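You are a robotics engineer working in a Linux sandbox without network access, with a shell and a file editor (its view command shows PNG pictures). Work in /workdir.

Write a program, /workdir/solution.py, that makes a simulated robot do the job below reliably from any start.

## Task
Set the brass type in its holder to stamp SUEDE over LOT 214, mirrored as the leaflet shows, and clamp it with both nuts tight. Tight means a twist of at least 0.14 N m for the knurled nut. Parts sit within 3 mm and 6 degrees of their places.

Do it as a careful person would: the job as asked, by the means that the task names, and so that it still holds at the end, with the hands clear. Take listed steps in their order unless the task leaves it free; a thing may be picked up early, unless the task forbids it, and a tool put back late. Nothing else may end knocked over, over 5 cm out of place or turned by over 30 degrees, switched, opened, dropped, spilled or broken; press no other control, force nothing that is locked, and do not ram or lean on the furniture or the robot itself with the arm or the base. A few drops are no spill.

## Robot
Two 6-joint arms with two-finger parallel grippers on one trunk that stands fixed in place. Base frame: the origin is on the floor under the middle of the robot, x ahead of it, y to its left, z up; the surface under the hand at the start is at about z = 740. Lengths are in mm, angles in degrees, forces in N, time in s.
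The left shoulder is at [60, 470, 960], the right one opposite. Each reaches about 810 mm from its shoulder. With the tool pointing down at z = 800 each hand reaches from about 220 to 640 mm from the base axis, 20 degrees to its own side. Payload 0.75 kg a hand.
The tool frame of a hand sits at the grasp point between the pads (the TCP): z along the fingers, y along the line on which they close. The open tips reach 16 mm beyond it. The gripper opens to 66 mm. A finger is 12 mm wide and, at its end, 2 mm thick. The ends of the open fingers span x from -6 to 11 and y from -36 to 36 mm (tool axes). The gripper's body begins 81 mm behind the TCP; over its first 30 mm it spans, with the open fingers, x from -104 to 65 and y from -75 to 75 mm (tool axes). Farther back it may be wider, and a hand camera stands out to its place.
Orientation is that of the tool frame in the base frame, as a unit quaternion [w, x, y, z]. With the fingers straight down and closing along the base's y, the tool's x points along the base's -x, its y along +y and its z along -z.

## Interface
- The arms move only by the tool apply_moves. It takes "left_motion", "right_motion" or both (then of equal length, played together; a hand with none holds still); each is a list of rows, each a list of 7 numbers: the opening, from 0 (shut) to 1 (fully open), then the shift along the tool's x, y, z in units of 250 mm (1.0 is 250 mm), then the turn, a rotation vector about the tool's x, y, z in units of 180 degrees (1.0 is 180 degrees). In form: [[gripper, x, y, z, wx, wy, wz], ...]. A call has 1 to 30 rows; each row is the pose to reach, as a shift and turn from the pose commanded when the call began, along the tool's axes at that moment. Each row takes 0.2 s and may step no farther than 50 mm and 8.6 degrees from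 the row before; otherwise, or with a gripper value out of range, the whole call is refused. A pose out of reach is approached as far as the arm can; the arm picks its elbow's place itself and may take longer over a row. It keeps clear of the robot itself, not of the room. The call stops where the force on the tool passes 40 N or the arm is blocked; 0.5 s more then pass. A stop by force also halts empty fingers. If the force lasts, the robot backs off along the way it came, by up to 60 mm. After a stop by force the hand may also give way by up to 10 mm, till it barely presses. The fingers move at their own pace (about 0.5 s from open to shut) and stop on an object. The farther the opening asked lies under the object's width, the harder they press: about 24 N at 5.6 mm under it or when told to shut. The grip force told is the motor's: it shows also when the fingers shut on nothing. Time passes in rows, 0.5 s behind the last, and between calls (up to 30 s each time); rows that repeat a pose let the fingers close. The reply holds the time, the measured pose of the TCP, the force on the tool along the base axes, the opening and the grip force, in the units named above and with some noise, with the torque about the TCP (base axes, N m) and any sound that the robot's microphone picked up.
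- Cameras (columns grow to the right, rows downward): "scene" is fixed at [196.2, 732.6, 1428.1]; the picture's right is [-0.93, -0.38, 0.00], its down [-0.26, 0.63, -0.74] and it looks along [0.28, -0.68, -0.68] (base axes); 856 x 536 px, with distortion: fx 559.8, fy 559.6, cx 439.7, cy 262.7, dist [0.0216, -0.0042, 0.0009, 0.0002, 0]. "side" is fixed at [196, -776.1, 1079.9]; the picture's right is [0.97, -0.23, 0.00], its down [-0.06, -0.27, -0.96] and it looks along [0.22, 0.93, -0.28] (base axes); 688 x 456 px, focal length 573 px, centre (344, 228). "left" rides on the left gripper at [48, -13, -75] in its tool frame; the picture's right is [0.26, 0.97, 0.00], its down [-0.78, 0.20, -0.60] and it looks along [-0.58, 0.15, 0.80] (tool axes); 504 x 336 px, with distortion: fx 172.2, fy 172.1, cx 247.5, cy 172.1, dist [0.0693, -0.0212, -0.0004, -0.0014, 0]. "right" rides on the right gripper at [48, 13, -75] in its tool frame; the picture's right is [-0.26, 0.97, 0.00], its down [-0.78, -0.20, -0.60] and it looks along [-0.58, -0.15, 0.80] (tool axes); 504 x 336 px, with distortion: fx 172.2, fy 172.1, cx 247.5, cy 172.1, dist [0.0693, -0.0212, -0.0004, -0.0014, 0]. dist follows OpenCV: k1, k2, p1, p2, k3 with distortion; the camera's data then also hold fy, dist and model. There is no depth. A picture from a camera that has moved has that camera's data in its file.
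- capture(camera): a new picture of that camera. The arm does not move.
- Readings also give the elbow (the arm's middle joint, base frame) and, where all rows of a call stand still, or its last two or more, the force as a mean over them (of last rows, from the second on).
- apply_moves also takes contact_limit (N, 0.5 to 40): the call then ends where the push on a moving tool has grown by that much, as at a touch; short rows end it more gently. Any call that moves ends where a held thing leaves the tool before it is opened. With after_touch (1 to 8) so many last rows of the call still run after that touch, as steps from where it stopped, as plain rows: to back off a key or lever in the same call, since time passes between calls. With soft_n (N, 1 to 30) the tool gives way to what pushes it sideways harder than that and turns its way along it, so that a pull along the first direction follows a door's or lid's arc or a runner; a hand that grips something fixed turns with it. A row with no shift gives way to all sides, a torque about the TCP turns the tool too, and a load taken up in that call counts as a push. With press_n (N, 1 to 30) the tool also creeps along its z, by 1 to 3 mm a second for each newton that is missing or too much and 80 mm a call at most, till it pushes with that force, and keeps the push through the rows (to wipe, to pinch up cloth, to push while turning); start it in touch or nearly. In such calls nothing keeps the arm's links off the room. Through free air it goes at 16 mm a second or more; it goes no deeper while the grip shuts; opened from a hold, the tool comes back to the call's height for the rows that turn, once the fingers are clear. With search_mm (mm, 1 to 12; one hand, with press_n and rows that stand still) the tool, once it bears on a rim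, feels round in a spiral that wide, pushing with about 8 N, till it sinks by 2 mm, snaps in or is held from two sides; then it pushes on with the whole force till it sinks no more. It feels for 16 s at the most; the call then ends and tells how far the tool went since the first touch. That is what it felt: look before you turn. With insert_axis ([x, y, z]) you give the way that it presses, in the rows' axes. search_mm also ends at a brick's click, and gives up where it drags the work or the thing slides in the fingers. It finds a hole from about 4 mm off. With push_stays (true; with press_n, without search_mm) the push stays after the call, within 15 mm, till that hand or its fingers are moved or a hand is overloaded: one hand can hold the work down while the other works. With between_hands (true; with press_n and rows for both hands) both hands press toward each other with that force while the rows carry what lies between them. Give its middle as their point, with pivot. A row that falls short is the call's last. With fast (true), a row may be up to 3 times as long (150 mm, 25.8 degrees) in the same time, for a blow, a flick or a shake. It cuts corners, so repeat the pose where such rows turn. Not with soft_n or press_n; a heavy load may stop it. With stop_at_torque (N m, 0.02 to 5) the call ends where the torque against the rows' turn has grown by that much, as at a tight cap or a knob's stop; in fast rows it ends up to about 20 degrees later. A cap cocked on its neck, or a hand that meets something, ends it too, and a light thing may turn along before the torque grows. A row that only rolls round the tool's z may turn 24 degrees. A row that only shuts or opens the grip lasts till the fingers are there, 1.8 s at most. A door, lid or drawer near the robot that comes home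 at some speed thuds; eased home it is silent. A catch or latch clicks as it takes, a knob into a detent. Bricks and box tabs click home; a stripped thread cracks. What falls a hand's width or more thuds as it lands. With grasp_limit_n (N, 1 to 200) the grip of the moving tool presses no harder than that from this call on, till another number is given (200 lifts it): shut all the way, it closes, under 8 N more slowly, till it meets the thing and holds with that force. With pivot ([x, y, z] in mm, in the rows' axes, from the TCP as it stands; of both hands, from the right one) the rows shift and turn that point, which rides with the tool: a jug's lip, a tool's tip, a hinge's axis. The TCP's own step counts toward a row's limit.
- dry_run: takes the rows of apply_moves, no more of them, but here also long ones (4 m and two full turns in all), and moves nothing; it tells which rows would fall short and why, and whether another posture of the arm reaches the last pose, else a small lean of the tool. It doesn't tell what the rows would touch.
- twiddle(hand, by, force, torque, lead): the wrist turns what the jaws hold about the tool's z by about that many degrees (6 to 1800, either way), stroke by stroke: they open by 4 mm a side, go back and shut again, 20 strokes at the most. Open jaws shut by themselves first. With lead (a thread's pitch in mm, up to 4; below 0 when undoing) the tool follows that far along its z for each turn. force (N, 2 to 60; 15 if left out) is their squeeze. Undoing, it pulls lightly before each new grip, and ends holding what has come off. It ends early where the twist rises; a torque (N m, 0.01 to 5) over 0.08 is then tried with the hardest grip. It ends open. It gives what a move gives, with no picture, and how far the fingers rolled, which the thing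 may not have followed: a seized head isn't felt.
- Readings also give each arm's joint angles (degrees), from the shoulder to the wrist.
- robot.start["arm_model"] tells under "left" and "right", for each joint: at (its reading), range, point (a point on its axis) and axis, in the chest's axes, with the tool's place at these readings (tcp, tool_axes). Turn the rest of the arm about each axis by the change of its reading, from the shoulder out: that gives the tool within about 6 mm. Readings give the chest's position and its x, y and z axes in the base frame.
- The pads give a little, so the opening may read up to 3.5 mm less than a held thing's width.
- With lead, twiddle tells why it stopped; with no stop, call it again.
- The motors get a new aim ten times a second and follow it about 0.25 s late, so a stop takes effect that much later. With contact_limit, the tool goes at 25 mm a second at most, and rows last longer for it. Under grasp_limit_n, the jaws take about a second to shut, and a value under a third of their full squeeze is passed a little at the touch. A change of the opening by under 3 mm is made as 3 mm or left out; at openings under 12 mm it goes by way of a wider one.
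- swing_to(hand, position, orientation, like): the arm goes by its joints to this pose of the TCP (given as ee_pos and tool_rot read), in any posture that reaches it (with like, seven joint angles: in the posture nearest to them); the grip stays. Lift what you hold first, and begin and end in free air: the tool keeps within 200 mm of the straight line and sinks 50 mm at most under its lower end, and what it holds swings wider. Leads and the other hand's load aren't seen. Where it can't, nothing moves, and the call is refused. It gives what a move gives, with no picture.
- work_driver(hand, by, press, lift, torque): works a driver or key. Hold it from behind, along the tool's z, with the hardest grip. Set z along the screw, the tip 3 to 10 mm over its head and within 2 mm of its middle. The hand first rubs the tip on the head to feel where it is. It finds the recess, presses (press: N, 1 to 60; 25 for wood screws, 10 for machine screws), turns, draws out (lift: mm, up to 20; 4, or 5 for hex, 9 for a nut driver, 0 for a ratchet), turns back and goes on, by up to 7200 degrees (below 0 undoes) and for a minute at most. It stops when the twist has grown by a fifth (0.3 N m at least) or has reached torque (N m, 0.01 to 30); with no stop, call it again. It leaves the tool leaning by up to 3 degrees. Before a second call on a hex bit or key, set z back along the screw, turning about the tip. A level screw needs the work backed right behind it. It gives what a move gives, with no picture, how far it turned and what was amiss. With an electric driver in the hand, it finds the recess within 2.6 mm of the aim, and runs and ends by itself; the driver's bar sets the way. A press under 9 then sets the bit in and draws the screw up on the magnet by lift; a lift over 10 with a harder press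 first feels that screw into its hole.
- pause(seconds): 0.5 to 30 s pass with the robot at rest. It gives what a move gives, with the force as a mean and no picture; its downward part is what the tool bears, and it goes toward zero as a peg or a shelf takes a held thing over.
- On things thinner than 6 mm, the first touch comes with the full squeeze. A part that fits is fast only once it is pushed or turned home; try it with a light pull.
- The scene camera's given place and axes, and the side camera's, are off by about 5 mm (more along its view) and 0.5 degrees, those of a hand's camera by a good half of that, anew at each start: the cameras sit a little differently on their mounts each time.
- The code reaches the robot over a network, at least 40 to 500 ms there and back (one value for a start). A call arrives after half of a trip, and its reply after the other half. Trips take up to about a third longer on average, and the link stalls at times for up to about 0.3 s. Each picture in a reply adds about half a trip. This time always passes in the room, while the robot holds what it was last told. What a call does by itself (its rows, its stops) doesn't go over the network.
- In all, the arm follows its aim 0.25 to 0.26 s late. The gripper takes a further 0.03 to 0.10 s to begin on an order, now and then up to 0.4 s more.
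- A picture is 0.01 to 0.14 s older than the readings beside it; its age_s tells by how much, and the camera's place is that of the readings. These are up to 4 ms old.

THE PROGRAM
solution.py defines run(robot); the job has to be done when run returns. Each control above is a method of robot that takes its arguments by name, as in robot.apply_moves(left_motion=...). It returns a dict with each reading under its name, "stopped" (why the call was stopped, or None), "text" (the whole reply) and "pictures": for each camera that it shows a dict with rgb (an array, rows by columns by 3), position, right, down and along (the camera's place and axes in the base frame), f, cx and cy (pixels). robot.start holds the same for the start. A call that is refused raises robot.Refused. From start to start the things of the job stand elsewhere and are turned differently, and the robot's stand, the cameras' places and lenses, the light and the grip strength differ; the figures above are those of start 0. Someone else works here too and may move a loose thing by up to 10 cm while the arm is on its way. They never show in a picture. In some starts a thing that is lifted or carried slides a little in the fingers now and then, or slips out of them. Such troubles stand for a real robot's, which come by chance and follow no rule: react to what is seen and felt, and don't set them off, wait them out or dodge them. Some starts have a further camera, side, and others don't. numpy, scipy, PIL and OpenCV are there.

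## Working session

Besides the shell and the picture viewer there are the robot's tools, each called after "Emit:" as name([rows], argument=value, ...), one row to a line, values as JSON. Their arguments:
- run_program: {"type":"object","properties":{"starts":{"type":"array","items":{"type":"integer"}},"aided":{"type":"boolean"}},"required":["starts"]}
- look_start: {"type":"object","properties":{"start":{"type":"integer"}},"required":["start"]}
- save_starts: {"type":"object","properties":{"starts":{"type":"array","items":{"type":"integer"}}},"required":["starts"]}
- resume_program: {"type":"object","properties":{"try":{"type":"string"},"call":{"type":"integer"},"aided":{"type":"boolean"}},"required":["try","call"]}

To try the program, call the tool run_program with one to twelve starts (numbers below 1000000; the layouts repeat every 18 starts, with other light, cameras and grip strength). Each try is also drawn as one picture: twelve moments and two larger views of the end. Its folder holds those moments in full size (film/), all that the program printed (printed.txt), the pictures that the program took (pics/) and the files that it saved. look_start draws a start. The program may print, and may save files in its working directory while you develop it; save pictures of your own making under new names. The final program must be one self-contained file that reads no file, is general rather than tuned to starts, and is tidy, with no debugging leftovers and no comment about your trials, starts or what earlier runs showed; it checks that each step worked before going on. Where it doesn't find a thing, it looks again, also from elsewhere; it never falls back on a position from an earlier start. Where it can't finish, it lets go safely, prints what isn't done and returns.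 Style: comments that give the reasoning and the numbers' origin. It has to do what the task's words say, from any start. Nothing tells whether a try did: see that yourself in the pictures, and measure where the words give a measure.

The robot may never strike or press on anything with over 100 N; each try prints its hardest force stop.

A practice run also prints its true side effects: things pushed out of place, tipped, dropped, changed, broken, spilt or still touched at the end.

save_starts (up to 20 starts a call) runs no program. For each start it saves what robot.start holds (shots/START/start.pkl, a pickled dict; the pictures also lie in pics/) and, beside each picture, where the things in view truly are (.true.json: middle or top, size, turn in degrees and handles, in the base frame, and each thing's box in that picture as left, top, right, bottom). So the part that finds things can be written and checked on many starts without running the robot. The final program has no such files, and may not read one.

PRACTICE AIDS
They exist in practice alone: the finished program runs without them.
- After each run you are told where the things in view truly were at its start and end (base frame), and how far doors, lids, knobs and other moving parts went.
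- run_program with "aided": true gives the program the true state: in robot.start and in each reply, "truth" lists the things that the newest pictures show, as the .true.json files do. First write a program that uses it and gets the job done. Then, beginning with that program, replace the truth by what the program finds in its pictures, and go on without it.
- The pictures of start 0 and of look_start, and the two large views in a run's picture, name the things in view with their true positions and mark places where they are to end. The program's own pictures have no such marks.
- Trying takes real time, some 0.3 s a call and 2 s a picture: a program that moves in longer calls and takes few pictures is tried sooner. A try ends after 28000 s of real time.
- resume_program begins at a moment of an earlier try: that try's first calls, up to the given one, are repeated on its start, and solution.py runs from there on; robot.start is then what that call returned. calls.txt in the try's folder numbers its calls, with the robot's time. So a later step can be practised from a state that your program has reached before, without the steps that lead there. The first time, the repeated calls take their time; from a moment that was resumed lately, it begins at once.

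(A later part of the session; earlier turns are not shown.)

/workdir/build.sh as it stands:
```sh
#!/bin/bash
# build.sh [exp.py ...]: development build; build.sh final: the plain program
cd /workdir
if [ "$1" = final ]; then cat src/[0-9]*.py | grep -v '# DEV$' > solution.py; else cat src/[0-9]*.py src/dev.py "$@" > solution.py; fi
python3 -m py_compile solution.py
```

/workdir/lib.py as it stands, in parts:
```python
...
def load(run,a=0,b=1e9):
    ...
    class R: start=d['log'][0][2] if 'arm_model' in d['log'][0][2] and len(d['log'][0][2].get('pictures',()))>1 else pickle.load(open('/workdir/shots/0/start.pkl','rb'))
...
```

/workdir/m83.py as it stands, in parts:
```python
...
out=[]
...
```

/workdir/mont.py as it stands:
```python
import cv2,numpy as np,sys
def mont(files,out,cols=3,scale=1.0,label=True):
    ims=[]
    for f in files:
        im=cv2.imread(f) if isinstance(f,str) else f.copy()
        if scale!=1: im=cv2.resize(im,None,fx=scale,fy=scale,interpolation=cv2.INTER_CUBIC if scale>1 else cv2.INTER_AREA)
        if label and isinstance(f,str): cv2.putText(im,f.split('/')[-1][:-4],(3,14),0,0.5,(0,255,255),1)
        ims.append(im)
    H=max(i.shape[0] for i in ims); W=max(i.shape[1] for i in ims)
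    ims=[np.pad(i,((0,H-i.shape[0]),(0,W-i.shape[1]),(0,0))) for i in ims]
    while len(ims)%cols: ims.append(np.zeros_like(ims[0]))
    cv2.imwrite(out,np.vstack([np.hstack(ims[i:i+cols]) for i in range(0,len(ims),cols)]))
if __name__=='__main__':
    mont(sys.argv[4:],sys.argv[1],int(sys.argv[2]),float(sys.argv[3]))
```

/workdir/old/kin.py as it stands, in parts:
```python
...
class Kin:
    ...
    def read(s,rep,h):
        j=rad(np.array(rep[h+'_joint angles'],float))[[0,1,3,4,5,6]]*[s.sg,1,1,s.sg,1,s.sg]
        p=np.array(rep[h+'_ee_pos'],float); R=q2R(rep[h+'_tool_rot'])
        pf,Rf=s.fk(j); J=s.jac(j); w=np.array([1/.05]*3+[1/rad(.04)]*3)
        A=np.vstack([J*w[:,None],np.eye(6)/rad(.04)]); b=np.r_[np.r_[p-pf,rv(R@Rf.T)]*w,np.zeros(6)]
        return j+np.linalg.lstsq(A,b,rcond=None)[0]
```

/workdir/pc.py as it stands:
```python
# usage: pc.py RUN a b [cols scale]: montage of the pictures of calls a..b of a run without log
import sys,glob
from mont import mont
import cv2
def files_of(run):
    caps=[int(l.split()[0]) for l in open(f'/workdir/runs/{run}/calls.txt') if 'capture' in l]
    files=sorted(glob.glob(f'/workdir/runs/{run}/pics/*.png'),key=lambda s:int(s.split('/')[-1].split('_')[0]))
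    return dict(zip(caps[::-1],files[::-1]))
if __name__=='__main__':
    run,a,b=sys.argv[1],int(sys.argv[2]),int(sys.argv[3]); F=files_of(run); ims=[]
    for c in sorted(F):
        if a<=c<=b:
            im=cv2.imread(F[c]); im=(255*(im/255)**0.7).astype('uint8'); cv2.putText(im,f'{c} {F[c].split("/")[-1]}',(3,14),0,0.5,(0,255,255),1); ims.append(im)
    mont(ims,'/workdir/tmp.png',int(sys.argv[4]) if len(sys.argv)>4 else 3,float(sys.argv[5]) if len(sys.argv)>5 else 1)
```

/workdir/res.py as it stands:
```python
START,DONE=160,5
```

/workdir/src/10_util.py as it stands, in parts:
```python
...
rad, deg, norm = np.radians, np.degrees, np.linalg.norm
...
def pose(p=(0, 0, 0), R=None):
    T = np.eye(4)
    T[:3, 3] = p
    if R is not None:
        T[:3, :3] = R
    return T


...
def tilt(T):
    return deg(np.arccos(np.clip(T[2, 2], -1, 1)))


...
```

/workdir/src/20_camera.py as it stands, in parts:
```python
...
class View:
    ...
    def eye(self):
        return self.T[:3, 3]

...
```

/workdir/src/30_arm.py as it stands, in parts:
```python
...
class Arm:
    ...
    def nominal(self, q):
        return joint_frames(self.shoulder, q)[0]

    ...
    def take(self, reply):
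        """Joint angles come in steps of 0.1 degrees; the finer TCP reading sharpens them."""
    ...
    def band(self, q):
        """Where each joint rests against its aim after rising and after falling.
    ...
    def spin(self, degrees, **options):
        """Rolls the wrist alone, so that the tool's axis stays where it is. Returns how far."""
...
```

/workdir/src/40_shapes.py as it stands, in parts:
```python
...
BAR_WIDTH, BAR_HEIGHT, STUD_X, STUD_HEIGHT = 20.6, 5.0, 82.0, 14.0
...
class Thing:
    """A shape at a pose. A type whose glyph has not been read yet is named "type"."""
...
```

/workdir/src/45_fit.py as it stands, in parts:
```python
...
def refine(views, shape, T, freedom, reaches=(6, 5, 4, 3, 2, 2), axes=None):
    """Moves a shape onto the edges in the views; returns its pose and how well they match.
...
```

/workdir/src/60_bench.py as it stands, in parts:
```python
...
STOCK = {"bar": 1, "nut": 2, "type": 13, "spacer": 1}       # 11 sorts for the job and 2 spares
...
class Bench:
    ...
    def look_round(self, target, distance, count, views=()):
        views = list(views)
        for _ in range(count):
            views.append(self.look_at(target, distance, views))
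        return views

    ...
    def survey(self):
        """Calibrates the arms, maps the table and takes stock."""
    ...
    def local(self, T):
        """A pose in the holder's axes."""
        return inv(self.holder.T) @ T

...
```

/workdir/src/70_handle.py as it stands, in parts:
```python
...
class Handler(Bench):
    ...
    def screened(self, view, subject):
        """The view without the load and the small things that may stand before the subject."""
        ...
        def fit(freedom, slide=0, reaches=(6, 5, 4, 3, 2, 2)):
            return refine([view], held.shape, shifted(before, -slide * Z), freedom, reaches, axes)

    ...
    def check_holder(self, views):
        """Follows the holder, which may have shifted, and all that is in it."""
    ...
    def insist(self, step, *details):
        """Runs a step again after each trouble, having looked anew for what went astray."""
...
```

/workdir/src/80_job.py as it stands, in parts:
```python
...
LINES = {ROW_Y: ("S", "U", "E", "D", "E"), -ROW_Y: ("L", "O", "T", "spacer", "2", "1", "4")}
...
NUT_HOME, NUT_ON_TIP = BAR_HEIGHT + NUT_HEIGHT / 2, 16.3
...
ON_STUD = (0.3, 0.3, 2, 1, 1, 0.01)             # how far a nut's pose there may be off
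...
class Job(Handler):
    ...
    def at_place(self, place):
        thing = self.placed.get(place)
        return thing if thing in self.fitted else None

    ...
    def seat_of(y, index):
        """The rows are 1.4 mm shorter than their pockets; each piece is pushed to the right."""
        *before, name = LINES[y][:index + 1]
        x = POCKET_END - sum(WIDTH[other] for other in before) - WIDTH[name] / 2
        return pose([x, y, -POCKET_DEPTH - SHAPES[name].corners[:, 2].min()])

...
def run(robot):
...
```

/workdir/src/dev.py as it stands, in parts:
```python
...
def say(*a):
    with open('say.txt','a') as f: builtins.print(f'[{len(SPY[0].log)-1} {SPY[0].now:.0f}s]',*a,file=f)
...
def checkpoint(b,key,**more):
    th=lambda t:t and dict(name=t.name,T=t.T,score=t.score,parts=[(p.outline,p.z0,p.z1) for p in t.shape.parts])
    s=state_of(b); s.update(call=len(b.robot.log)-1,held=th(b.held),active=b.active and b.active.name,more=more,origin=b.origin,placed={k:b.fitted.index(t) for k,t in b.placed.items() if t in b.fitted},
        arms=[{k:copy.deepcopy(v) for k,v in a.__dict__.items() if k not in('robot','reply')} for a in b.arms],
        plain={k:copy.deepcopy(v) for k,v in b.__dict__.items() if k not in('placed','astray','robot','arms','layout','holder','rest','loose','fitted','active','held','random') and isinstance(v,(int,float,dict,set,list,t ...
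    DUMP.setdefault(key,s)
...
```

Emit:
run_program(starts=[162,163,164,165,166,167])

```text
start 162: the program ran to its end; ended at 1542 s after 795 calls; force stops 0; side effects: none; picture: runs/079_start162/film.png
truly, at the start (base frame, mm): type holder middle [375.0, 51.0, 759.0], turned -8.0 degrees; brass type middle [342.0, -41.0, 753.0], turned 138.0 degrees; brass type middle [538.0, 245.0, 753.0], turned 177.0 degrees; brass type middle [587.0, -142.0, 753.0], turned -11.0 degrees; brass type middle [541.0, 340.0, 753.0], turned -7.0 degrees; brass type middle [281.0, 394.0, 753.0], turned -89.0 degrees; brass type middle [315.0, -152.0, 753.0], turned -3.0 degrees; brass type middle [329.0, 294.0, 753.0], turned 4.0 degrees; brass type middle [521.0, -94.0, 753.0], turned -120.0 degrees; spacer block middle [484.0, 308.0, 750.0], turned -131.0 degrees; brass type middle [307.0, 201.0, 753.0], turned -166.0 degrees; brass type middle [512.0, -155.0, 753.0], turned 16.0 degrees; brass type middle [363.0, 156.0, 753.0], turned 41.0 degrees; clamp bar middle [535.0, 70.0, 758.0], turned -90.0 degrees; knurled nut middle [467.0, 413.0, 751.0], turned -118.0 degrees; knurled nut middle [388.0, -304.0, 744.0], turned 95.0 degrees
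truly, at the end (base frame, mm): type holder middle [376.0, 50.0, 759.0], turned -8.0 degrees; brass type middle [420.0, 67.0, 769.0], turned -8.0 degrees; brass type middle [400.0, 70.0, 769.0], turned -8.0 degrees; brass type middle [380.0, 73.0, 769.0], turned -8.0 degrees; brass type middle [359.0, 75.0, 769.0], turned -8.0 degrees; brass type middle [338.0, 79.0, 769.0], turned -8.0 degrees; brass type middle [417.0, 27.0, 769.0], turned -8.0 degrees; brass type middle [400.0, 30.0, 769.0], turned 172.0 degrees; brass type middle [384.0, 32.0, 769.0], turned -8.0 degrees; spacer block middle [371.0, 34.0, 766.0], turned -8.0 degrees; brass type middle [359.0, 36.0, 769.0], turned -8.0 degrees; brass type middle [346.0, 38.0, 769.0], turned -8.0 degrees; brass type middle [331.0, 40.0, 769.0], turned -8.0 degrees; clamp bar middle [376.0, 53.0, 767.0], turned -9.0 degrees; knurled nut middle [295.0, 65.0, 774.0], turned -56.0 degrees; knurled nut middle [457.0, 41.0, 774.0], turned 38.0 degrees

start 163: the program ran to its end; ended at 1435 s after 767 calls; force stops 0; side effects: none; picture: runs/079_start163/film.png
truly, at the start (base frame, mm): type holder middle [413.0, 146.0, 759.0], turned 159.0 degrees; brass type middle [568.0, -106.0, 753.0], turned -123.0 degrees; brass type middle [350.0, 294.0, 753.0], turned -82.0 degrees; brass type middle [375.0, -48.0, 753.0], turned 168.0 degrees; brass type middle [445.0, 261.0, 753.0], turned 60.0 degrees; brass type middle [467.0, -14.0, 763.0], turned 96.0 degrees; brass type middle [418.0, -17.0, 763.0], turned 76.0 degrees; brass type middle [662.0, 388.0, 753.0], turned -100.0 degrees; brass type middle [549.0, 19.0, 748.0], turned 2.0 degrees; spacer block middle [581.0, 354.0, 750.0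], turned -103.0 degrees; brass type middle [417.0, 539.0, 748.0], turned 150.0 degrees; brass type middle [568.0, -32.0, 753.0], turned -7.0 degrees; brass type middle [553.0, 307.0, 753.0], turned -31.0 degrees; clamp bar middle [576.0, 160.0, 758.0], turned -84.0 degrees; knurled nut middle [367.0, 413.0, 744.0], turned -78.0 degrees; knurled nut middle [351.0, -139.0, 744.0], turned 171.0 degrees
truly, at the end (base frame, mm): type holder middle [413.0, 145.0, 759.0], turned 159.0 degrees; brass type middle [366.0, 139.0, 769.0], turned 159.0 degrees; brass type middle [385.0, 132.0, 769.0], turned 159.0 degrees; brass type middle [404.0, 125.0, 769.0], turned 159.0 degrees; brass type middle [424.0, 117.0, 769.0], turned 159.0 degrees; brass type middle [444.0, 110.0, 769.0], turned 159.0 degrees; brass type middle [378.0, 177.0, 769.0], turned 159.0 degrees; brass type middle [393.0, 171.0, 769.0], turned 159.0 degrees; brass type middle [409.0, 165.0, 769.0], turned 159.0 degrees; spacer block middle [421.0, 160.0, 766.0], turned 159.0 degrees; brass type middle [432.0, 156.0, 769.0], turned 159.0 degrees; brass type middle [445.0, 151.0, 769.0], turned -21.0 degrees; brass type middle [459.0, 146.0, 769.0], turned 159.0 degrees; clamp bar middle [413.0, 142.0, 767.0], turned 159.0 degrees; knurled nut middle [489.0, 113.0, 774.0], turned 163.0 degrees; knurled nut middle [336.0, 172.0, 774.0], turned -91.0 degrees

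start 164: the program ran to its end; ended at 1785 s after 843 calls; force stops 0; side effects: none; picture: runs/079_start164/film.png
truly, at the start (base frame, mm): type holder middle [416.0, 55.0, 759.0], turned -87.0 degrees; brass type middle [317.0, 94.0, 753.0], turned 88.0 degrees; brass type middle [326.0, 284.0, 753.0], turned -43.0 degrees; brass type middle [573.0, -206.0, 750.0], turned -70.0 degrees; brass type middle [551.0, 295.0, 753.0], turned -49.0 degrees; brass type middle [332.0, -24.0, 753.0], turned -29.0 degrees; brass type middle [323.0, -154.0, 753.0], turned -93.0 degrees; brass type middle [549.0, 416.0, 753.0], turned -75.0 degrees; brass type middle [374.0, -101.0, 753.0], turned -100.0 degrees; spacer block middle [632.0, 249.0, 750.0], turned -25.0 degrees; brass type middle [308.0, 378.0, 753.0], turned -71.0 degrees; brass type middle [352.0, -293.0, 753.0], turned -128.0 degrees; brass type middle [545.0, -105.0, 763.0], turned 113.0 degrees; clamp bar middle [534.0, 104.0, 758.0], turned -83.0 degrees; knurled nut middle [293.0, 147.0, 744.0], turned -79.0 degrees; knurled nut middle [313.0, 36.0, 744.0], turned 11.0 degrees
truly, at the end (base frame, mm): type holder middle [417.0, 55.0, 759.0], turned -87.0 degrees; brass type middle [442.0, 15.0, 769.0], turned -87.0 degrees; brass type middle [440.0, 35.0, 769.0], turned -87.0 degrees; brass type middle [437.0, 97.0, 769.0], turned -87.0 degrees; brass type middle [438.0, 76.0, 769.0], turned -87.0 degrees; brass type middle [439.0, 56.0, 769.0], turned -87.0 degrees; brass type middle [402.0, 10.0, 769.0], turned -87.0 degrees; brass type middle [402.0, 27.0, 769.0], turned 93.0 degrees; brass type middle [400.0, 44.0, 769.0], turned -87.0 degrees; spacer block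 middle [400.0, 56.0, 766.0], turned -87.0 degrees; brass type middle [400.0, 69.0, 769.0], turned -87.0 degrees; brass type middle [399.0, 82.0, 769.0], turned 93.0 degrees; brass type middle [398.0, 97.0, 769.0], turned -87.0 degrees; clamp bar middle [420.0, 56.0, 767.0], turned -87.0 degrees; knurled nut middle [424.0, -26.0, 774.0], turned 16.0 degrees; knurled nut middle [416.0, 137.0, 774.0], turned -71.0 degrees

start 165: the program ran to its end; ended at 1533 s after 750 calls; force stops 2, the hardest at 40 N; side effects: none; picture: runs/079_start165/film.png
truly, at the start (base frame, mm): type holder middle [487.0, 6.0, 759.0], turned -83.0 degrees; brass type middle [538.0, -233.0, 763.0], turned 113.0 degrees; brass type middle [349.0, 344.0, 753.0], turned -76.0 degrees; brass type middle [335.0, -152.0, 753.0], turned 3.0 degrees; brass type middle [695.0, 227.0, 753.0], turned -82.0 degrees; brass type middle [673.0, 279.0, 753.0], turned -70.0 degrees; brass type middle [346.0, -218.0, 753.0], turned -136.0 degrees; brass type middle [363.0, 210.0, 753.0], turned -173.0 degrees; brass type middle [391.0, 51.0, 753.0], turned -100.0 degrees; spacer block middle [581.0, 303.0, 750.0], turned 161.0 degrees; brass type middle [365.0, -52.0, 753.0], turned -79.0 degrees; brass type middle [373.0, -136.0, 753.0], turned -99.0 degrees; brass type middle [404.0, 123.0, 753.0], turned -90.0 degrees; clamp bar middle [600.0, 58.0, 758.0], turned -98.0 degrees; knurled nut middle [455.0, 320.0, 754.0], turned -2.0 degrees; knurled nut middle [362.0, -269.0, 744.0], turned 53.0 degrees
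truly, at the end (base frame, mm): type holder middle [483.0, 9.0, 759.0], turned -80.0 degrees; brass type middle [512.0, -28.0, 769.0], turned -80.0 degrees; brass type middle [508.0, -8.0, 769.0], turned -80.0 degrees; brass type middle [505.0, 12.0, 769.0], turned -80.0 degrees; brass type middle [502.0, 33.0, 769.0], turned -80.0 degrees; brass type middle [498.0, 53.0, 769.0], turned -80.0 degrees; brass type middle [474.0, -37.0, 769.0], turned -80.0 degrees; brass type middle [471.0, -21.0, 769.0], turned -80.0 degrees; brass type middle [468.0, -4.0, 769.0], turned -80.0 degrees; spacer block middle [466.0, 8.0, 766.0], turned 100.0 degrees; brass type middle [464.0, 20.0, 769.0], turned -80.0 degrees; brass type middle [462.0, 34.0, 769.0], turned 100.0 degrees; brass type middle [460.0, 48.0, 769.0], turned -80.0 degrees; clamp bar middle [485.0, 9.0, 767.0], turned 100.0 degrees; knurled nut middle [472.0, 90.0, 774.0], turned -174.0 degrees; knurled nut middle [499.0, -71.0, 774.0], turned 84.0 degrees

start 166: the program ran to its end; ended at 1692 s after 808 calls; force stops 0; side effects: none; picture: runs/079_start166/film.png
truly, at the start (base frame, mm): type holder middle [407.0, 170.0, 759.0], turned -90.0 degrees; brass type middle [601.0, -190.0, 753.0], turned -39.0 degrees; brass type middle [336.0, 225.0, 753.0], turned -170.0 degrees; brass type middle [527.0, 4.0, 753.0], turned -16.0 degrees; brass type middle [557.0, 503.0, 753.0], turned 151.0 degrees; brass type middle [290.0, 101.0, 753.0], turned 56.0 degrees; brass type middle [326.0, 156.0, 753.0], turned 22.0 degrees; brass type middle [291.0, 314.0, 753.0], turned 85.0 degrees; brass type middle [598.0, -115.0, 753.0], turned -171.0 degrees; spacer block middle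 [418.0, 302.0, 760.0], turned 172.0 degrees; brass type middle [436.0, 530.0, 753.0], turned -72.0 degrees; brass type middle [478.0, 253.0, 753.0], turned 52.0 degrees; brass type middle [301.0, -110.0, 753.0], turned 136.0 degrees; clamp bar middle [533.0, 173.0, 758.0], turned -89.0 degrees; knurled nut middle [308.0, 440.0, 744.0], turned -79.0 degrees; knurled nut middle [545.0, -49.0, 744.0], turned -25.0 degrees
truly, at the end (base frame, mm): type holder middle [408.0, 169.0, 759.0], turned -90.0 degrees; brass type middle [430.0, 128.0, 769.0], turned -90.0 degrees; brass type middle [430.0, 148.0, 769.0], turned -90.0 degrees; brass type middle [431.0, 210.0, 769.0], turned -90.0 degrees; brass type middle [430.0, 189.0, 769.0], turned -90.0 degrees; brass type middle [430.0, 169.0, 769.0], turned -90.0 degrees; brass type middle [392.0, 126.0, 769.0], turned -90.0 degrees; brass type middle [391.0, 142.0, 769.0], turned 90.0 degrees; brass type middle [391.0, 159.0, 769.0], turned -90.0 degrees; spacer block middle [391.0, 172.0, 766.0], turned -90.0 degrees; brass type middle [392.0, 184.0, 769.0], turned -90.0 degrees; brass type middle [392.0, 198.0, 769.0], turned -90.0 degrees; brass type middle [392.0, 212.0, 769.0], turned -90.0 degrees; clamp bar middle [411.0, 169.0, 767.0], turned -90.0 degrees; knurled nut middle [411.0, 251.0, 774.0], turned -168.0 degrees; knurled nut middle [411.0, 87.0, 774.0], turned 167.0 degrees

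start 167: the program ran to its end; ended at 1653 s after 771 calls; force stops 2, the hardest at 40 N; side effects: none; picture: runs/079_start167/film.png
truly, at the start (base frame, mm): type holder middle [490.0, 15.0, 759.0], turned -89.0 degrees; brass type middle [356.0, -193.0, 753.0], turned 36.0 degrees; brass type middle [382.0, 117.0, 753.0], turned -136.0 degrees; brass type middle [487.0, -373.0, 750.0], turned 158.0 degrees; brass type middle [646.0, 319.0, 753.0], turned 124.0 degrees; brass type middle [335.0, 185.0, 753.0], turned 106.0 degrees; brass type middle [442.0, -176.0, 763.0], turned 153.0 degrees; brass type middle [452.0, 196.0, 763.0], turned -104.0 degrees; brass type middle [363.0, 71.0, 753.0], turned -174.0 degrees; spacer block middle [439.0, 357.0, 760.0], turned -102.0 degrees; brass type middle [361.0, 320.0, 753.0], turned -54.0 degrees; brass type middle [605.0, -229.0, 753.0], turned 36.0 degrees; brass type middle [417.0, -35.0, 753.0], turned 153.0 degrees; clamp bar middle [591.0, 34.0, 758.0], turned -84.0 degrees; knurled nut middle [603.0, 242.0, 744.0], turned 145.0 degrees; knurled nut middle [580.0, -166.0, 744.0], turned 101.0 degrees
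truly, at the end (base frame, mm): type holder middle [489.0, 15.0, 759.0], turned -89.0 degrees; brass type middle [513.0, -26.0, 769.0], turned -89.0 degrees; brass type middle [512.0, -5.0, 769.0], turned -89.0 degrees; brass type middle [511.0, 57.0, 769.0], turned -89.0 degrees; brass type middle [511.0, 36.0, 769.0], turned -89.0 degrees; brass type middle [512.0, 15.0, 769.0], turned -89.0 degrees; brass type middle [473.0, -29.0, 769.0], turned -89.0 degrees; brass type middle [473.0, -13.0, 769.0], turned 91.0 degrees; brass type middle [473.0, 5.0, 769.0], turned -88.0 degrees; spacer block middle [473.0, 17.0, 766.0], turned -88.0 degrees; brass type middle [472.0, 30.0, 769.0], turned -88.0 degrees; brass type middle [472.0, 43.0, 769.0], turned 92.0 degrees; brass type middle [472.0, 58.0, 769.0], turned -88.0 degrees; clamp bar middle [492.0, 15.0, 767.0], turned -89.0 degrees; knurled nut middle [494.0, -67.0, 775.0], turned 80.0 degrees; knurled nut middle [490.0, 97.0, 774.0], turned 153.0 degrees
```

```bash
cd /workdir; for s in 162 163 164 165 166 167; do echo $s $(wc -c < runs/079_start$s/printed.txt) swings $(grep swing_to runs/079_start$s/calls.txt | cut -d' ' -f1 | tr '\n' ' '); done; awk '$1>=440{printf "%s%s", ($4=="capture"?"["$1"c]":($4=="swing_to"?"["$1"S]":sprintf("%.1f",$2-t))), " "} {t=$2}' runs/079_start167/calls.txt | sed 's/ \[/[/g; s/\] /]/g' | fold -w 220
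```

```text
162 0 swings 1 2 198 794
163 0 swings 1 2 260 765
164 0 swings 1 2 842
165 0 swings 1 2 154 391 720 726 749
166 0 swings 1 2 89 171 807
167 0 swings 1 2 770
4.5 4.5[442c]4.6 4.9[445c]3.4 2.3 1.6[449c]1.9 2.7[452c]2.4[454c]4.8 4.7 4.7 4.7 4.7 4.7 4.6 4.7 1.7 1.7 3.5[466c]4.3[468c]6.9 1.5[471c]4.3 4.1[474c]10.6 6.4[477c]3.3 2.3 2.3 1.7[482c]2.1 6.7 4.5[486c]3.3 1.7 1.5 1.2[491
c]6.5 4.3[494c]3.1 2.3 1.6[498c]2.6 2.5[501c]2.4[503c]2.5 1.6 2.4 2.3 2.2 2.3 2.3 2.3 1.7 2.3 2.3 1.6 2.3[517c]2.5 2.2 2.4 2.3 2.3 1.6 2.4 2.2 2.3 2.3 2.3 2.3 2.3 1.6 1.1 1.7 1.5 6.7 1.7[537c]2.6[539c]3.7 1.7 2.2 1.7 1.7
 1.7 1.3 2.5 2.3[549c]3.6 3.5 3.5 1.7 1.7 1.7 1.7 1.7 1.3 2.4 2.2[561c]3.7 3.5 3.4 1.7 1.7 1.7 1.7 1.6 1.3 2.3 2.3[573c]3.6 3.5 3.5 3.4 3.5 3.5 1.7 1.7 1.6 1.7 1.7 1.4 2.4 2.3[588c]3.6 1.7 1.7 1.8 1.6 1.7 1.3 2.3 2.3[598
c]3.6 3.5 3.5 3.5 1.7 1.6 0.9 0.9 0.9 0.8 1.0 0.9 0.9 0.9 0.8 0.9 0.9 0.9 1.0 0.9 0.9 0.9 0.8 0.9 0.9 1.5[625c]1.6 6.2[628c]3.3 2.3 1.6[632c]2.1 3.2[635c]3.2 1.7 1.7 1.3[640c]5.0 5.1[643c]3.2 2.3 2.3 1.6[648c]2.4 2.5[651
c]2.8[653c]2.5 2.3 2.2 1.5 1.7 1.6 2.0[661c]2.7[663c]3.7 3.5 3.4 3.5 1.7 1.7 1.7 1.7 1.6 1.3 2.3 2.3[676c]3.6 3.5 3.5 3.5 3.4 3.5 1.7 1.7 1.8 1.6 1.7 1.3 2.3 2.6[691c]3.7 1.6 1.7 1.7 1.7 1.7 1.4 2.4 2.2[701c]3.7 3.5 3.4 
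3.5 3.5 3.5 1.7 1.9 1.6 1.8 1.7 1.3 2.3 2.4[716c]3.7 3.5 3.5 3.5 1.7 1.7 1.6 1.7 1.7 1.3 2.3 2.3[729c]3.7 3.5 3.5 1.7 1.7 1.6 1.7 1.7 1.3 2.3 2.5[741c]3.7 1.7 1.7 1.9 2.0 1.7 1.3 2.3 2.3[751c]3.9 1.7 0.9 0.9 0.8 0.9 0.9 
0.9 0.9 0.8 1.1 0.9 0.9 0.9 1.6[767c]1.7 1.4[770S]4.0 
```

```bash
cd /workdir && cat > m110.py <<'E'
from pc import *
F=files_of('079_start167'); ims=[]
for c in (517,537,539,549,561,573,588,598,625,661,663,676,691,701,716,729,741,751,767,491):
    im=cv2.imread(F[c]); im=(255*(im/255)**0.6).astype('uint8')[95:185,175:310]; im=cv2.resize(im,None,fx=2.2,fy=2.2,interpolation=cv2.INTER_CUBIC); cv2.putText(im,str(c),(3,14),0,0.5,(0,255,255),1); ims.append(im)
mont(ims,'tmp.png',5)
E
python3 m110.py; python3 - <<'E'
import pickle
d=pickle.load(open('/workdir/runs/078_start160/log.pkl','rb'))
print([l[2]['truth'] for l in d['log'] if l[2].get('truth')][-1][:2] if isinstance([l[2]['truth'] for l in d['log'] if l[2].get('truth')][-1],list) else 0)
E
```

```text
[{'name': 'type holder', 'centre': [445.0, -16.0, 759.0], 'size': [196.0, 86.0, 38.0], 'yaw': -88.0, 'tilt': 0, 'foot_top_z': [740.0, 778.0]}, {'name': 'brass type', 'centre': [469.0, -57.0, 769.0], 'size': [20.0, 22.0, 26.0], 'yaw': -88.0, 'tilt': 0, 'foot_top_z': [756.0, 782.0]}]
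```

View /workdir/tmp.png

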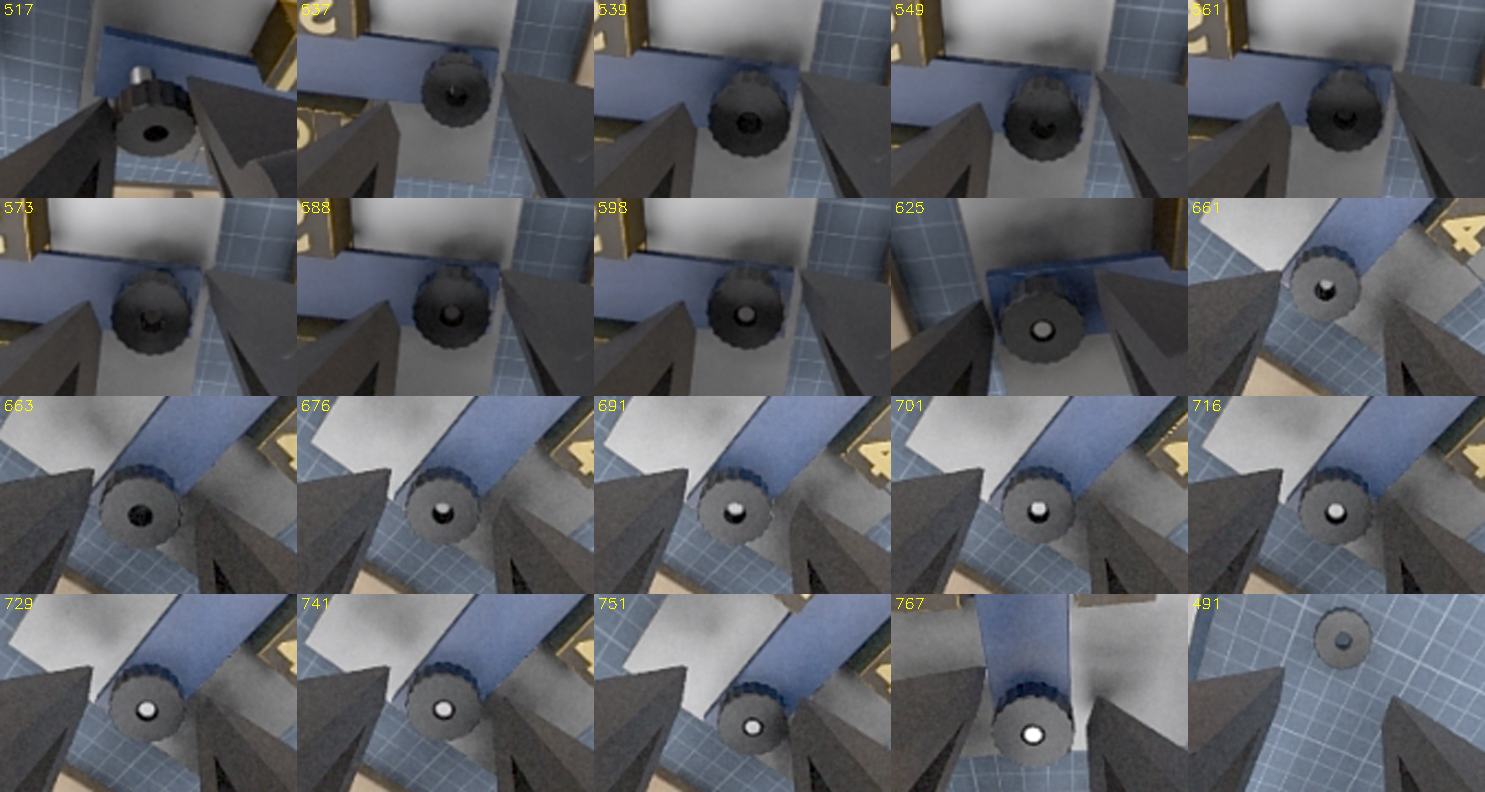

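Emit:
save_starts(starts=[167])

```text
shots/167: start.pkl, pics/000_scene.true.json, pics/000_right.true.json, pics/000_left.true.json, pics/000_side.true.json
```

```bash
cd /workdir && cat > exp45.py <<'E'
def main(spy):
    now=spy.start; spy.start=pickle.load(open(f'/workdir/shots/{START}/start.pkl','rb'))
    b=Job(spy)
    for a in b.arms:
        a.take(now); a.command=a.nominal(a.q-a.band(a.q).mean(0))
    global STOCK
    full=STOCK; STOCK={}; b.survey(); STOCK=full
    for y,names in LINES.items():
        for i,n in enumerate(names): b.fit((y,i),Thing(n,b.holder.T@b.seat_of(y,i)))
    b.origin=np.eye(4); b.fit('bar',Thing('bar',b.holder.T@pose([0,0,2.5])))
    for x in (STUD_X,-STUD_X): b.fit(x,Thing('nut',b.holder.T@pose([x,0,NUT_HOME+0.5])))
    checkpoint(b,'surveyed')
    for x in (STUD_X,-STUD_X):
        nut=b.at_place(x); V=b.look_round(nut.at,110,3); b.check_holder(V)
        T,s=refine([b.screened(v,nut) for v in V],nut.shape,nut.T,ON_STUD); say('NUT',x,b.local(T)[:3,3],round(s,2))
    tighten=b.tighten
    def probe(arm,stroke):
        tw=[]
        for k in range(int(stroke/7)):
            arm.spin(7 if not tw or tw[-1]<0.12 else 3); tw.append(arm.twist)
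            if len(tw)>3 and np.mean(tw[-4:])>0.33: say('PROBE tight',np.array(tw),'lean',180-tilt(arm.tool)); return True
        say('PROBE',np.array(tw),'lean',180-tilt(arm.tool)); return False
    b.tighten=probe
    for k in range(4):
        b.at_place(STUD_X).T=b.holder.T@pose([STUD_X,0,NUT_HOME+0.5])
        if not b.insist(b.turn_nut,STUD_X,False): break
    b.insist(b.stand_back)
E
echo "START=167" > res.py; ./build.sh res.py exp45.py; tail -2 runs/079_start167/calls.txt
```

```text
770 1648.8 s swing_to
771 1652.8 s apply_moves
```

Emit:
resume_program(try="runs/079_start167", call=771, aided=true)

```text
start 167: the program ran to its end; ended at 1953 s after 185 calls; force stops 2, the hardest at 40 N; side effects: none; picture: runs/081_start167/film.png
truly, at the start (base frame, mm): type holder middle [490.0, 15.0, 759.0], turned -89.0 degrees; brass type middle [356.0, -193.0, 753.0], turned 36.0 degrees; brass type middle [382.0, 117.0, 753.0], turned -136.0 degrees; brass type middle [487.0, -373.0, 750.0], turned 158.0 degrees; brass type middle [646.0, 319.0, 753.0], turned 124.0 degrees; brass type middle [335.0, 185.0, 753.0], turned 106.0 degrees; brass type middle [442.0, -176.0, 763.0], turned 153.0 degrees; brass type middle [452.0, 196.0, 763.0], turned -104.0 degrees; brass type middle [363.0, 71.0, 753.0], turned -174.0 degrees; spacer block middle [439.0, 357.0, 760.0], turned -102.0 degrees; brass type middle [361.0, 320.0, 753.0], turned -54.0 degrees; brass type middle [605.0, -229.0, 753.0], turned 36.0 degrees; brass type middle [417.0, -35.0, 753.0], turned 153.0 degrees; clamp bar middle [591.0, 34.0, 758.0], turned -84.0 degrees; knurled nut middle [603.0, 242.0, 744.0], turned 145.0 degrees; knurled nut middle [580.0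, -166.0, 744.0], turned 101.0 degrees
truly, at the end (base frame, mm): type holder middle [489.0, 15.0, 759.0], turned -89.0 degrees; brass type middle [513.0, -26.0, 769.0], turned -89.0 degrees; brass type middle [512.0, -5.0, 769.0], turned -89.0 degrees; brass type middle [511.0, 57.0, 769.0], turned -89.0 degrees; brass type middle [511.0, 36.0, 769.0], turned -89.0 degrees; brass type middle [512.0, 15.0, 769.0], turned -89.0 degrees; brass type middle [473.0, -29.0, 769.0], turned -89.0 degrees; brass type middle [473.0, -13.0, 769.0], turned 91.0 degrees; brass type middle [473.0, 5.0, 769.0], turned -88.0 degrees; spacer block middle [473.0, 18.0, 766.0], turned -88.0 degrees; brass type middle [472.0, 30.0, 769.0], turned -88.0 degrees; brass type middle [472.0, 43.0, 769.0], turned 92.0 degrees; brass type middle [472.0, 58.0, 769.0], turned -88.0 degrees; clamp bar middle [492.0, 15.0, 767.0], turned -89.0 degrees; knurled nut middle [494.0, -67.0, 774.0], turned 33.0 degrees; knurled nut middle [490.0, 97.0, 774.0], turned 153.0 degrees
```

```bash
cd /workdir && d=$(ls -d runs/* | tail -1); grep -vE "  holder|slide" $d/say.txt | sed 's/  */ /g; s/\[ /[/g' | cut -c1-260 | tail -40
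```

```text
[52 1757s] NUT 82.0 [82.19 -0.09 11.13] 0.66
[59 1775s] NUT -82.0 [-82.17 -0.04 9.87] 0.56
[67 1796s] nut [82.1 -0.11 9.83] 0.49 true[-0.11 -0.01 -1.61] yaw 11 tilt 0/0
[73 1815s] stroke right lean 4 320 gap 19.7 [1.13 0.55 8.21]
[118 1855s] PROBE [0.12 0.08 0.09 0.03 0.04 0.1 0.04 0.1 0.03 0.13 0.05 -0.01 0.05 0.02 0.07 0.08 -0. 0. 0.04 0.05 0.04 0.11 0.02 0.11 0.12 0.19 0.13 0.11
 0.2 0.12 0.09 0.21 0.16 0.15 0.12 0.05 0.13 0.07 0.11 0.07 0.13 0.05 0.08 0.04 0.04] lean 3.580324305876019
[123 1863s] nut [82.07 -0.05 9.23] 0.46 true[0.16 0.05 -1.19] yaw 89 tilt 0/0
[128 1879s] stroke right lean 5 320 gap 19.7 [1.13 -0.13 8.51]
[151 1900s] TROUBLE the right arm was stopped: stopped in row 1 (right hand): the held thing left the tool; the commanded pose is now the measured one
[159 1915s] nut [82.11 0. 8.93] 0.52 true[0.24 0.08 -1.48] yaw 39 tilt 0/0
[162 1924s] stroke right lean 4 320 gap 20.0 [0.85 1.1 7.15]
[178 1938s] PROBE tight [0.29 0.26 0.23 0.06 0.05 0.12 0.14 0.19 0.2 0.18 0.29 0.32 0.32 0.33 0.32 0.37] lean 3.9555062084335475
[180 1940s] nut [81.94 0.03 9.16] 0.5 true[0.14 0.05 -1.27] yaw 58 tilt 0/0
[185 1953s] END cpu 10 MB 284
```

```bash
cd /workdir; grep -h "reserve" runs/0[56]*/say.txt | awk '{printf "%s/%s%s ", $4,$5,($6=="None"?"":"!")}'; echo; cat m83.py; cat > m111.py <<'E'
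exec(open('/workdir/lib.py').read())
for f in sorted(glob.glob('runs/05[4-9]*/log.pkl')+glob.glob('runs/061*/log.pkl')):
    d=pickle.load(open(f,'rb')); out=[]; seq=[]
    for name,kw,rep in d['log']+[('x',{},{})]:
        m=name=='apply_moves' and [(k,v) for k,v in kw.items() if k.endswith('motion')][0]
        if m and len(m[1])==1 and m[1][0][0]==0 and 0<m[1][0][6]*180<7.5 and max(map(abs,m[1][0][1:6]))<1e-3:
            a=m[0][:-7]; w,x,y,z=rep[a+'_tool_rot']; R=Rotation.from_quat([x,y,z,w]).as_matrix()
            seq.append((m[1][0][6]*180,-np.dot(rep[a+'_moment'],R[:,2]),deg(np.arccos(-R[2,2]))))
        elif seq:
            s=np.array(seq); seq=[]; lean=s[0,2]; n=min(3+int(lean/3),10); run=np.convolve(s[:,1],np.ones(n)/n)[:len(s)]; left=s[:,0].sum()-np.cumsum(s[:,0])
            early=run[left>35]
            if len(early): out.append(f'{early.max():.2f}/{lean:.0f}')
    print(f[5:-8],*out,end=' | ')
E
python3 m111.py
```

```text
0.27/19.7 0.32/20.1 0.43/19.5 0.37/19.5 0.34/19.6 0.3/19.6 0.29/19.4 0.42/19.4 0.41/19.4 0.34/19.4 0.42/19.4 0.14/19.4 0.32/20.1 0.33/19.5 0.46/19.5 0.39/19.5 0.33/19.5 0.35/19.5 
exec(open('/workdir/lib.py').read())
import re
out=[]
for f in sorted(glob.glob('runs/05*/log.pkl')):
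    d=pickle.load(open(f,'rb')); log=d['log']; S=open(f[:-7]+'say.txt').read().splitlines()
    def nuts(i):
        th=log[i][2].get('truth') or []; th=th['things'] if isinstance(th,dict) else th
        return [t for t in th if 'nut' in t['name']]
    caps=[i for i,l in enumerate(log) if l[0]=='capture']
    for k,l in enumerate(S):
        m=re.match(r'\[(\d+) \d+s\]   twists \[(.*)\] (\S+)',l)
        if not m: continue
        c=int(m[1]); tw=[float(x) for x in m[2].split()]
        after=next(i for i in caps if i>c); N=[t for t in nuts(after) if 772<t['centre'][2]<776]
        hand=[h for h in ('left','right') if h+'_motion' in log[c][1]][0]; p=np.array(log[c][2][hand+'_ee_pos'])
        if not N: continue
        t=min(N,key=lambda t:norm(np.array(t['centre'])-p)); xy=np.array(t['centre'][:2])
        hist=[(i,u) for i in caps if i<c for u in nuts(i) if norm(np.array(u['centre'][:2])-xy)<4]
        held=[(i,u) for i,u in hist if u['centre'][2]>781]
        if not held: continue
        y0=held[-1][1]['yaw']; before=hist[-1][1]['yaw']
        lean=[int(x[1]) for s in S[:k] for x in [re.search(r'stroke \w+ lean (\d+)',s)] if x][-1]
        out.append((f[5:-8],wrap(y0-t['yaw'],360),np.mean(tw[-3:]),lean,tw[-6:],held[-1][1]['tilt'],log[c][2][hand+'_grip_force']))
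for o in sorted(out,key=lambda o:o[1]): print(o[0],int(o[1]),round(o[2],2),'lean',o[3],*o[4:])
054_start23 0.13/5 0.08/6 0.09/5 | 054_start36 0.05/2 0.09/2 0.03/0 | 054_start39 0.09/5 0.08/6 | 054_start42 0.02/9 0.06/9 0.05/9 0.06/9 0.06/9 0.02/2 0.08/2 | 054_start53 0.11/1 0.11/1 | 055_start55 0.13/2 0.07/2 0.09/3 | 055_start56 0.07/3 0.09/4 | 055_start62 0.02/5 0.09/5 0.22/5 0.12/2 0.13/2 | 055_start64 0.09/2 0.03/2 0.01/2 0.08/2 0.08/2 | 055_start67 0.06/3 | 056_start56 | 057_start56 0.12/4 0.08/4 | 058_start58 0.02/1 0.12/2 0.09/2 0.15/2 | 058_start61 0.07/2 0.08/2 0.13/1 0.10/1 | 058_start63 0.13/2 | 058_start65 0.05/4 0.10/4 0.09/5 | 058_start66 0.00/9 0.08/9 0.06/9 0.07/9 0.04/9 0.06/9 0.11/2 0.04/2 | 058_start82 0.03/1 0.11/2 0.07/2 0.09/2 0.05/2 | 059_start57 0.08/5 0.21/6 | 059_start60 0.06/8 0.05/8 0.04/8 0.03/8 0.08/2 0.02/2 | 059_start68 0.11/2 0.11/2 0.07/2 | 059_start69 0.07/2 0.09/2 0.12/1 0.04/1 | 059_start70 0.11/4 0.10/4 0.05/4 | 059_start71 0.10/1 0.08/1 0.00/19 | 061_start126 0.07/3 0.09/3 0.05/0 0.12/0 | 061_start127 0.16/2 0.10/2 | 061_start140 0.11/2 0.09/2 0.09/2 | /workdir/m111.py:8: RuntimeWarning: invalid value encountered in arccos
  seq.append((m[1][0][6]*180,-np.dot(rep[a+'_moment'],R[:,2]),deg(np.arccos(-R[2,2]))))
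```

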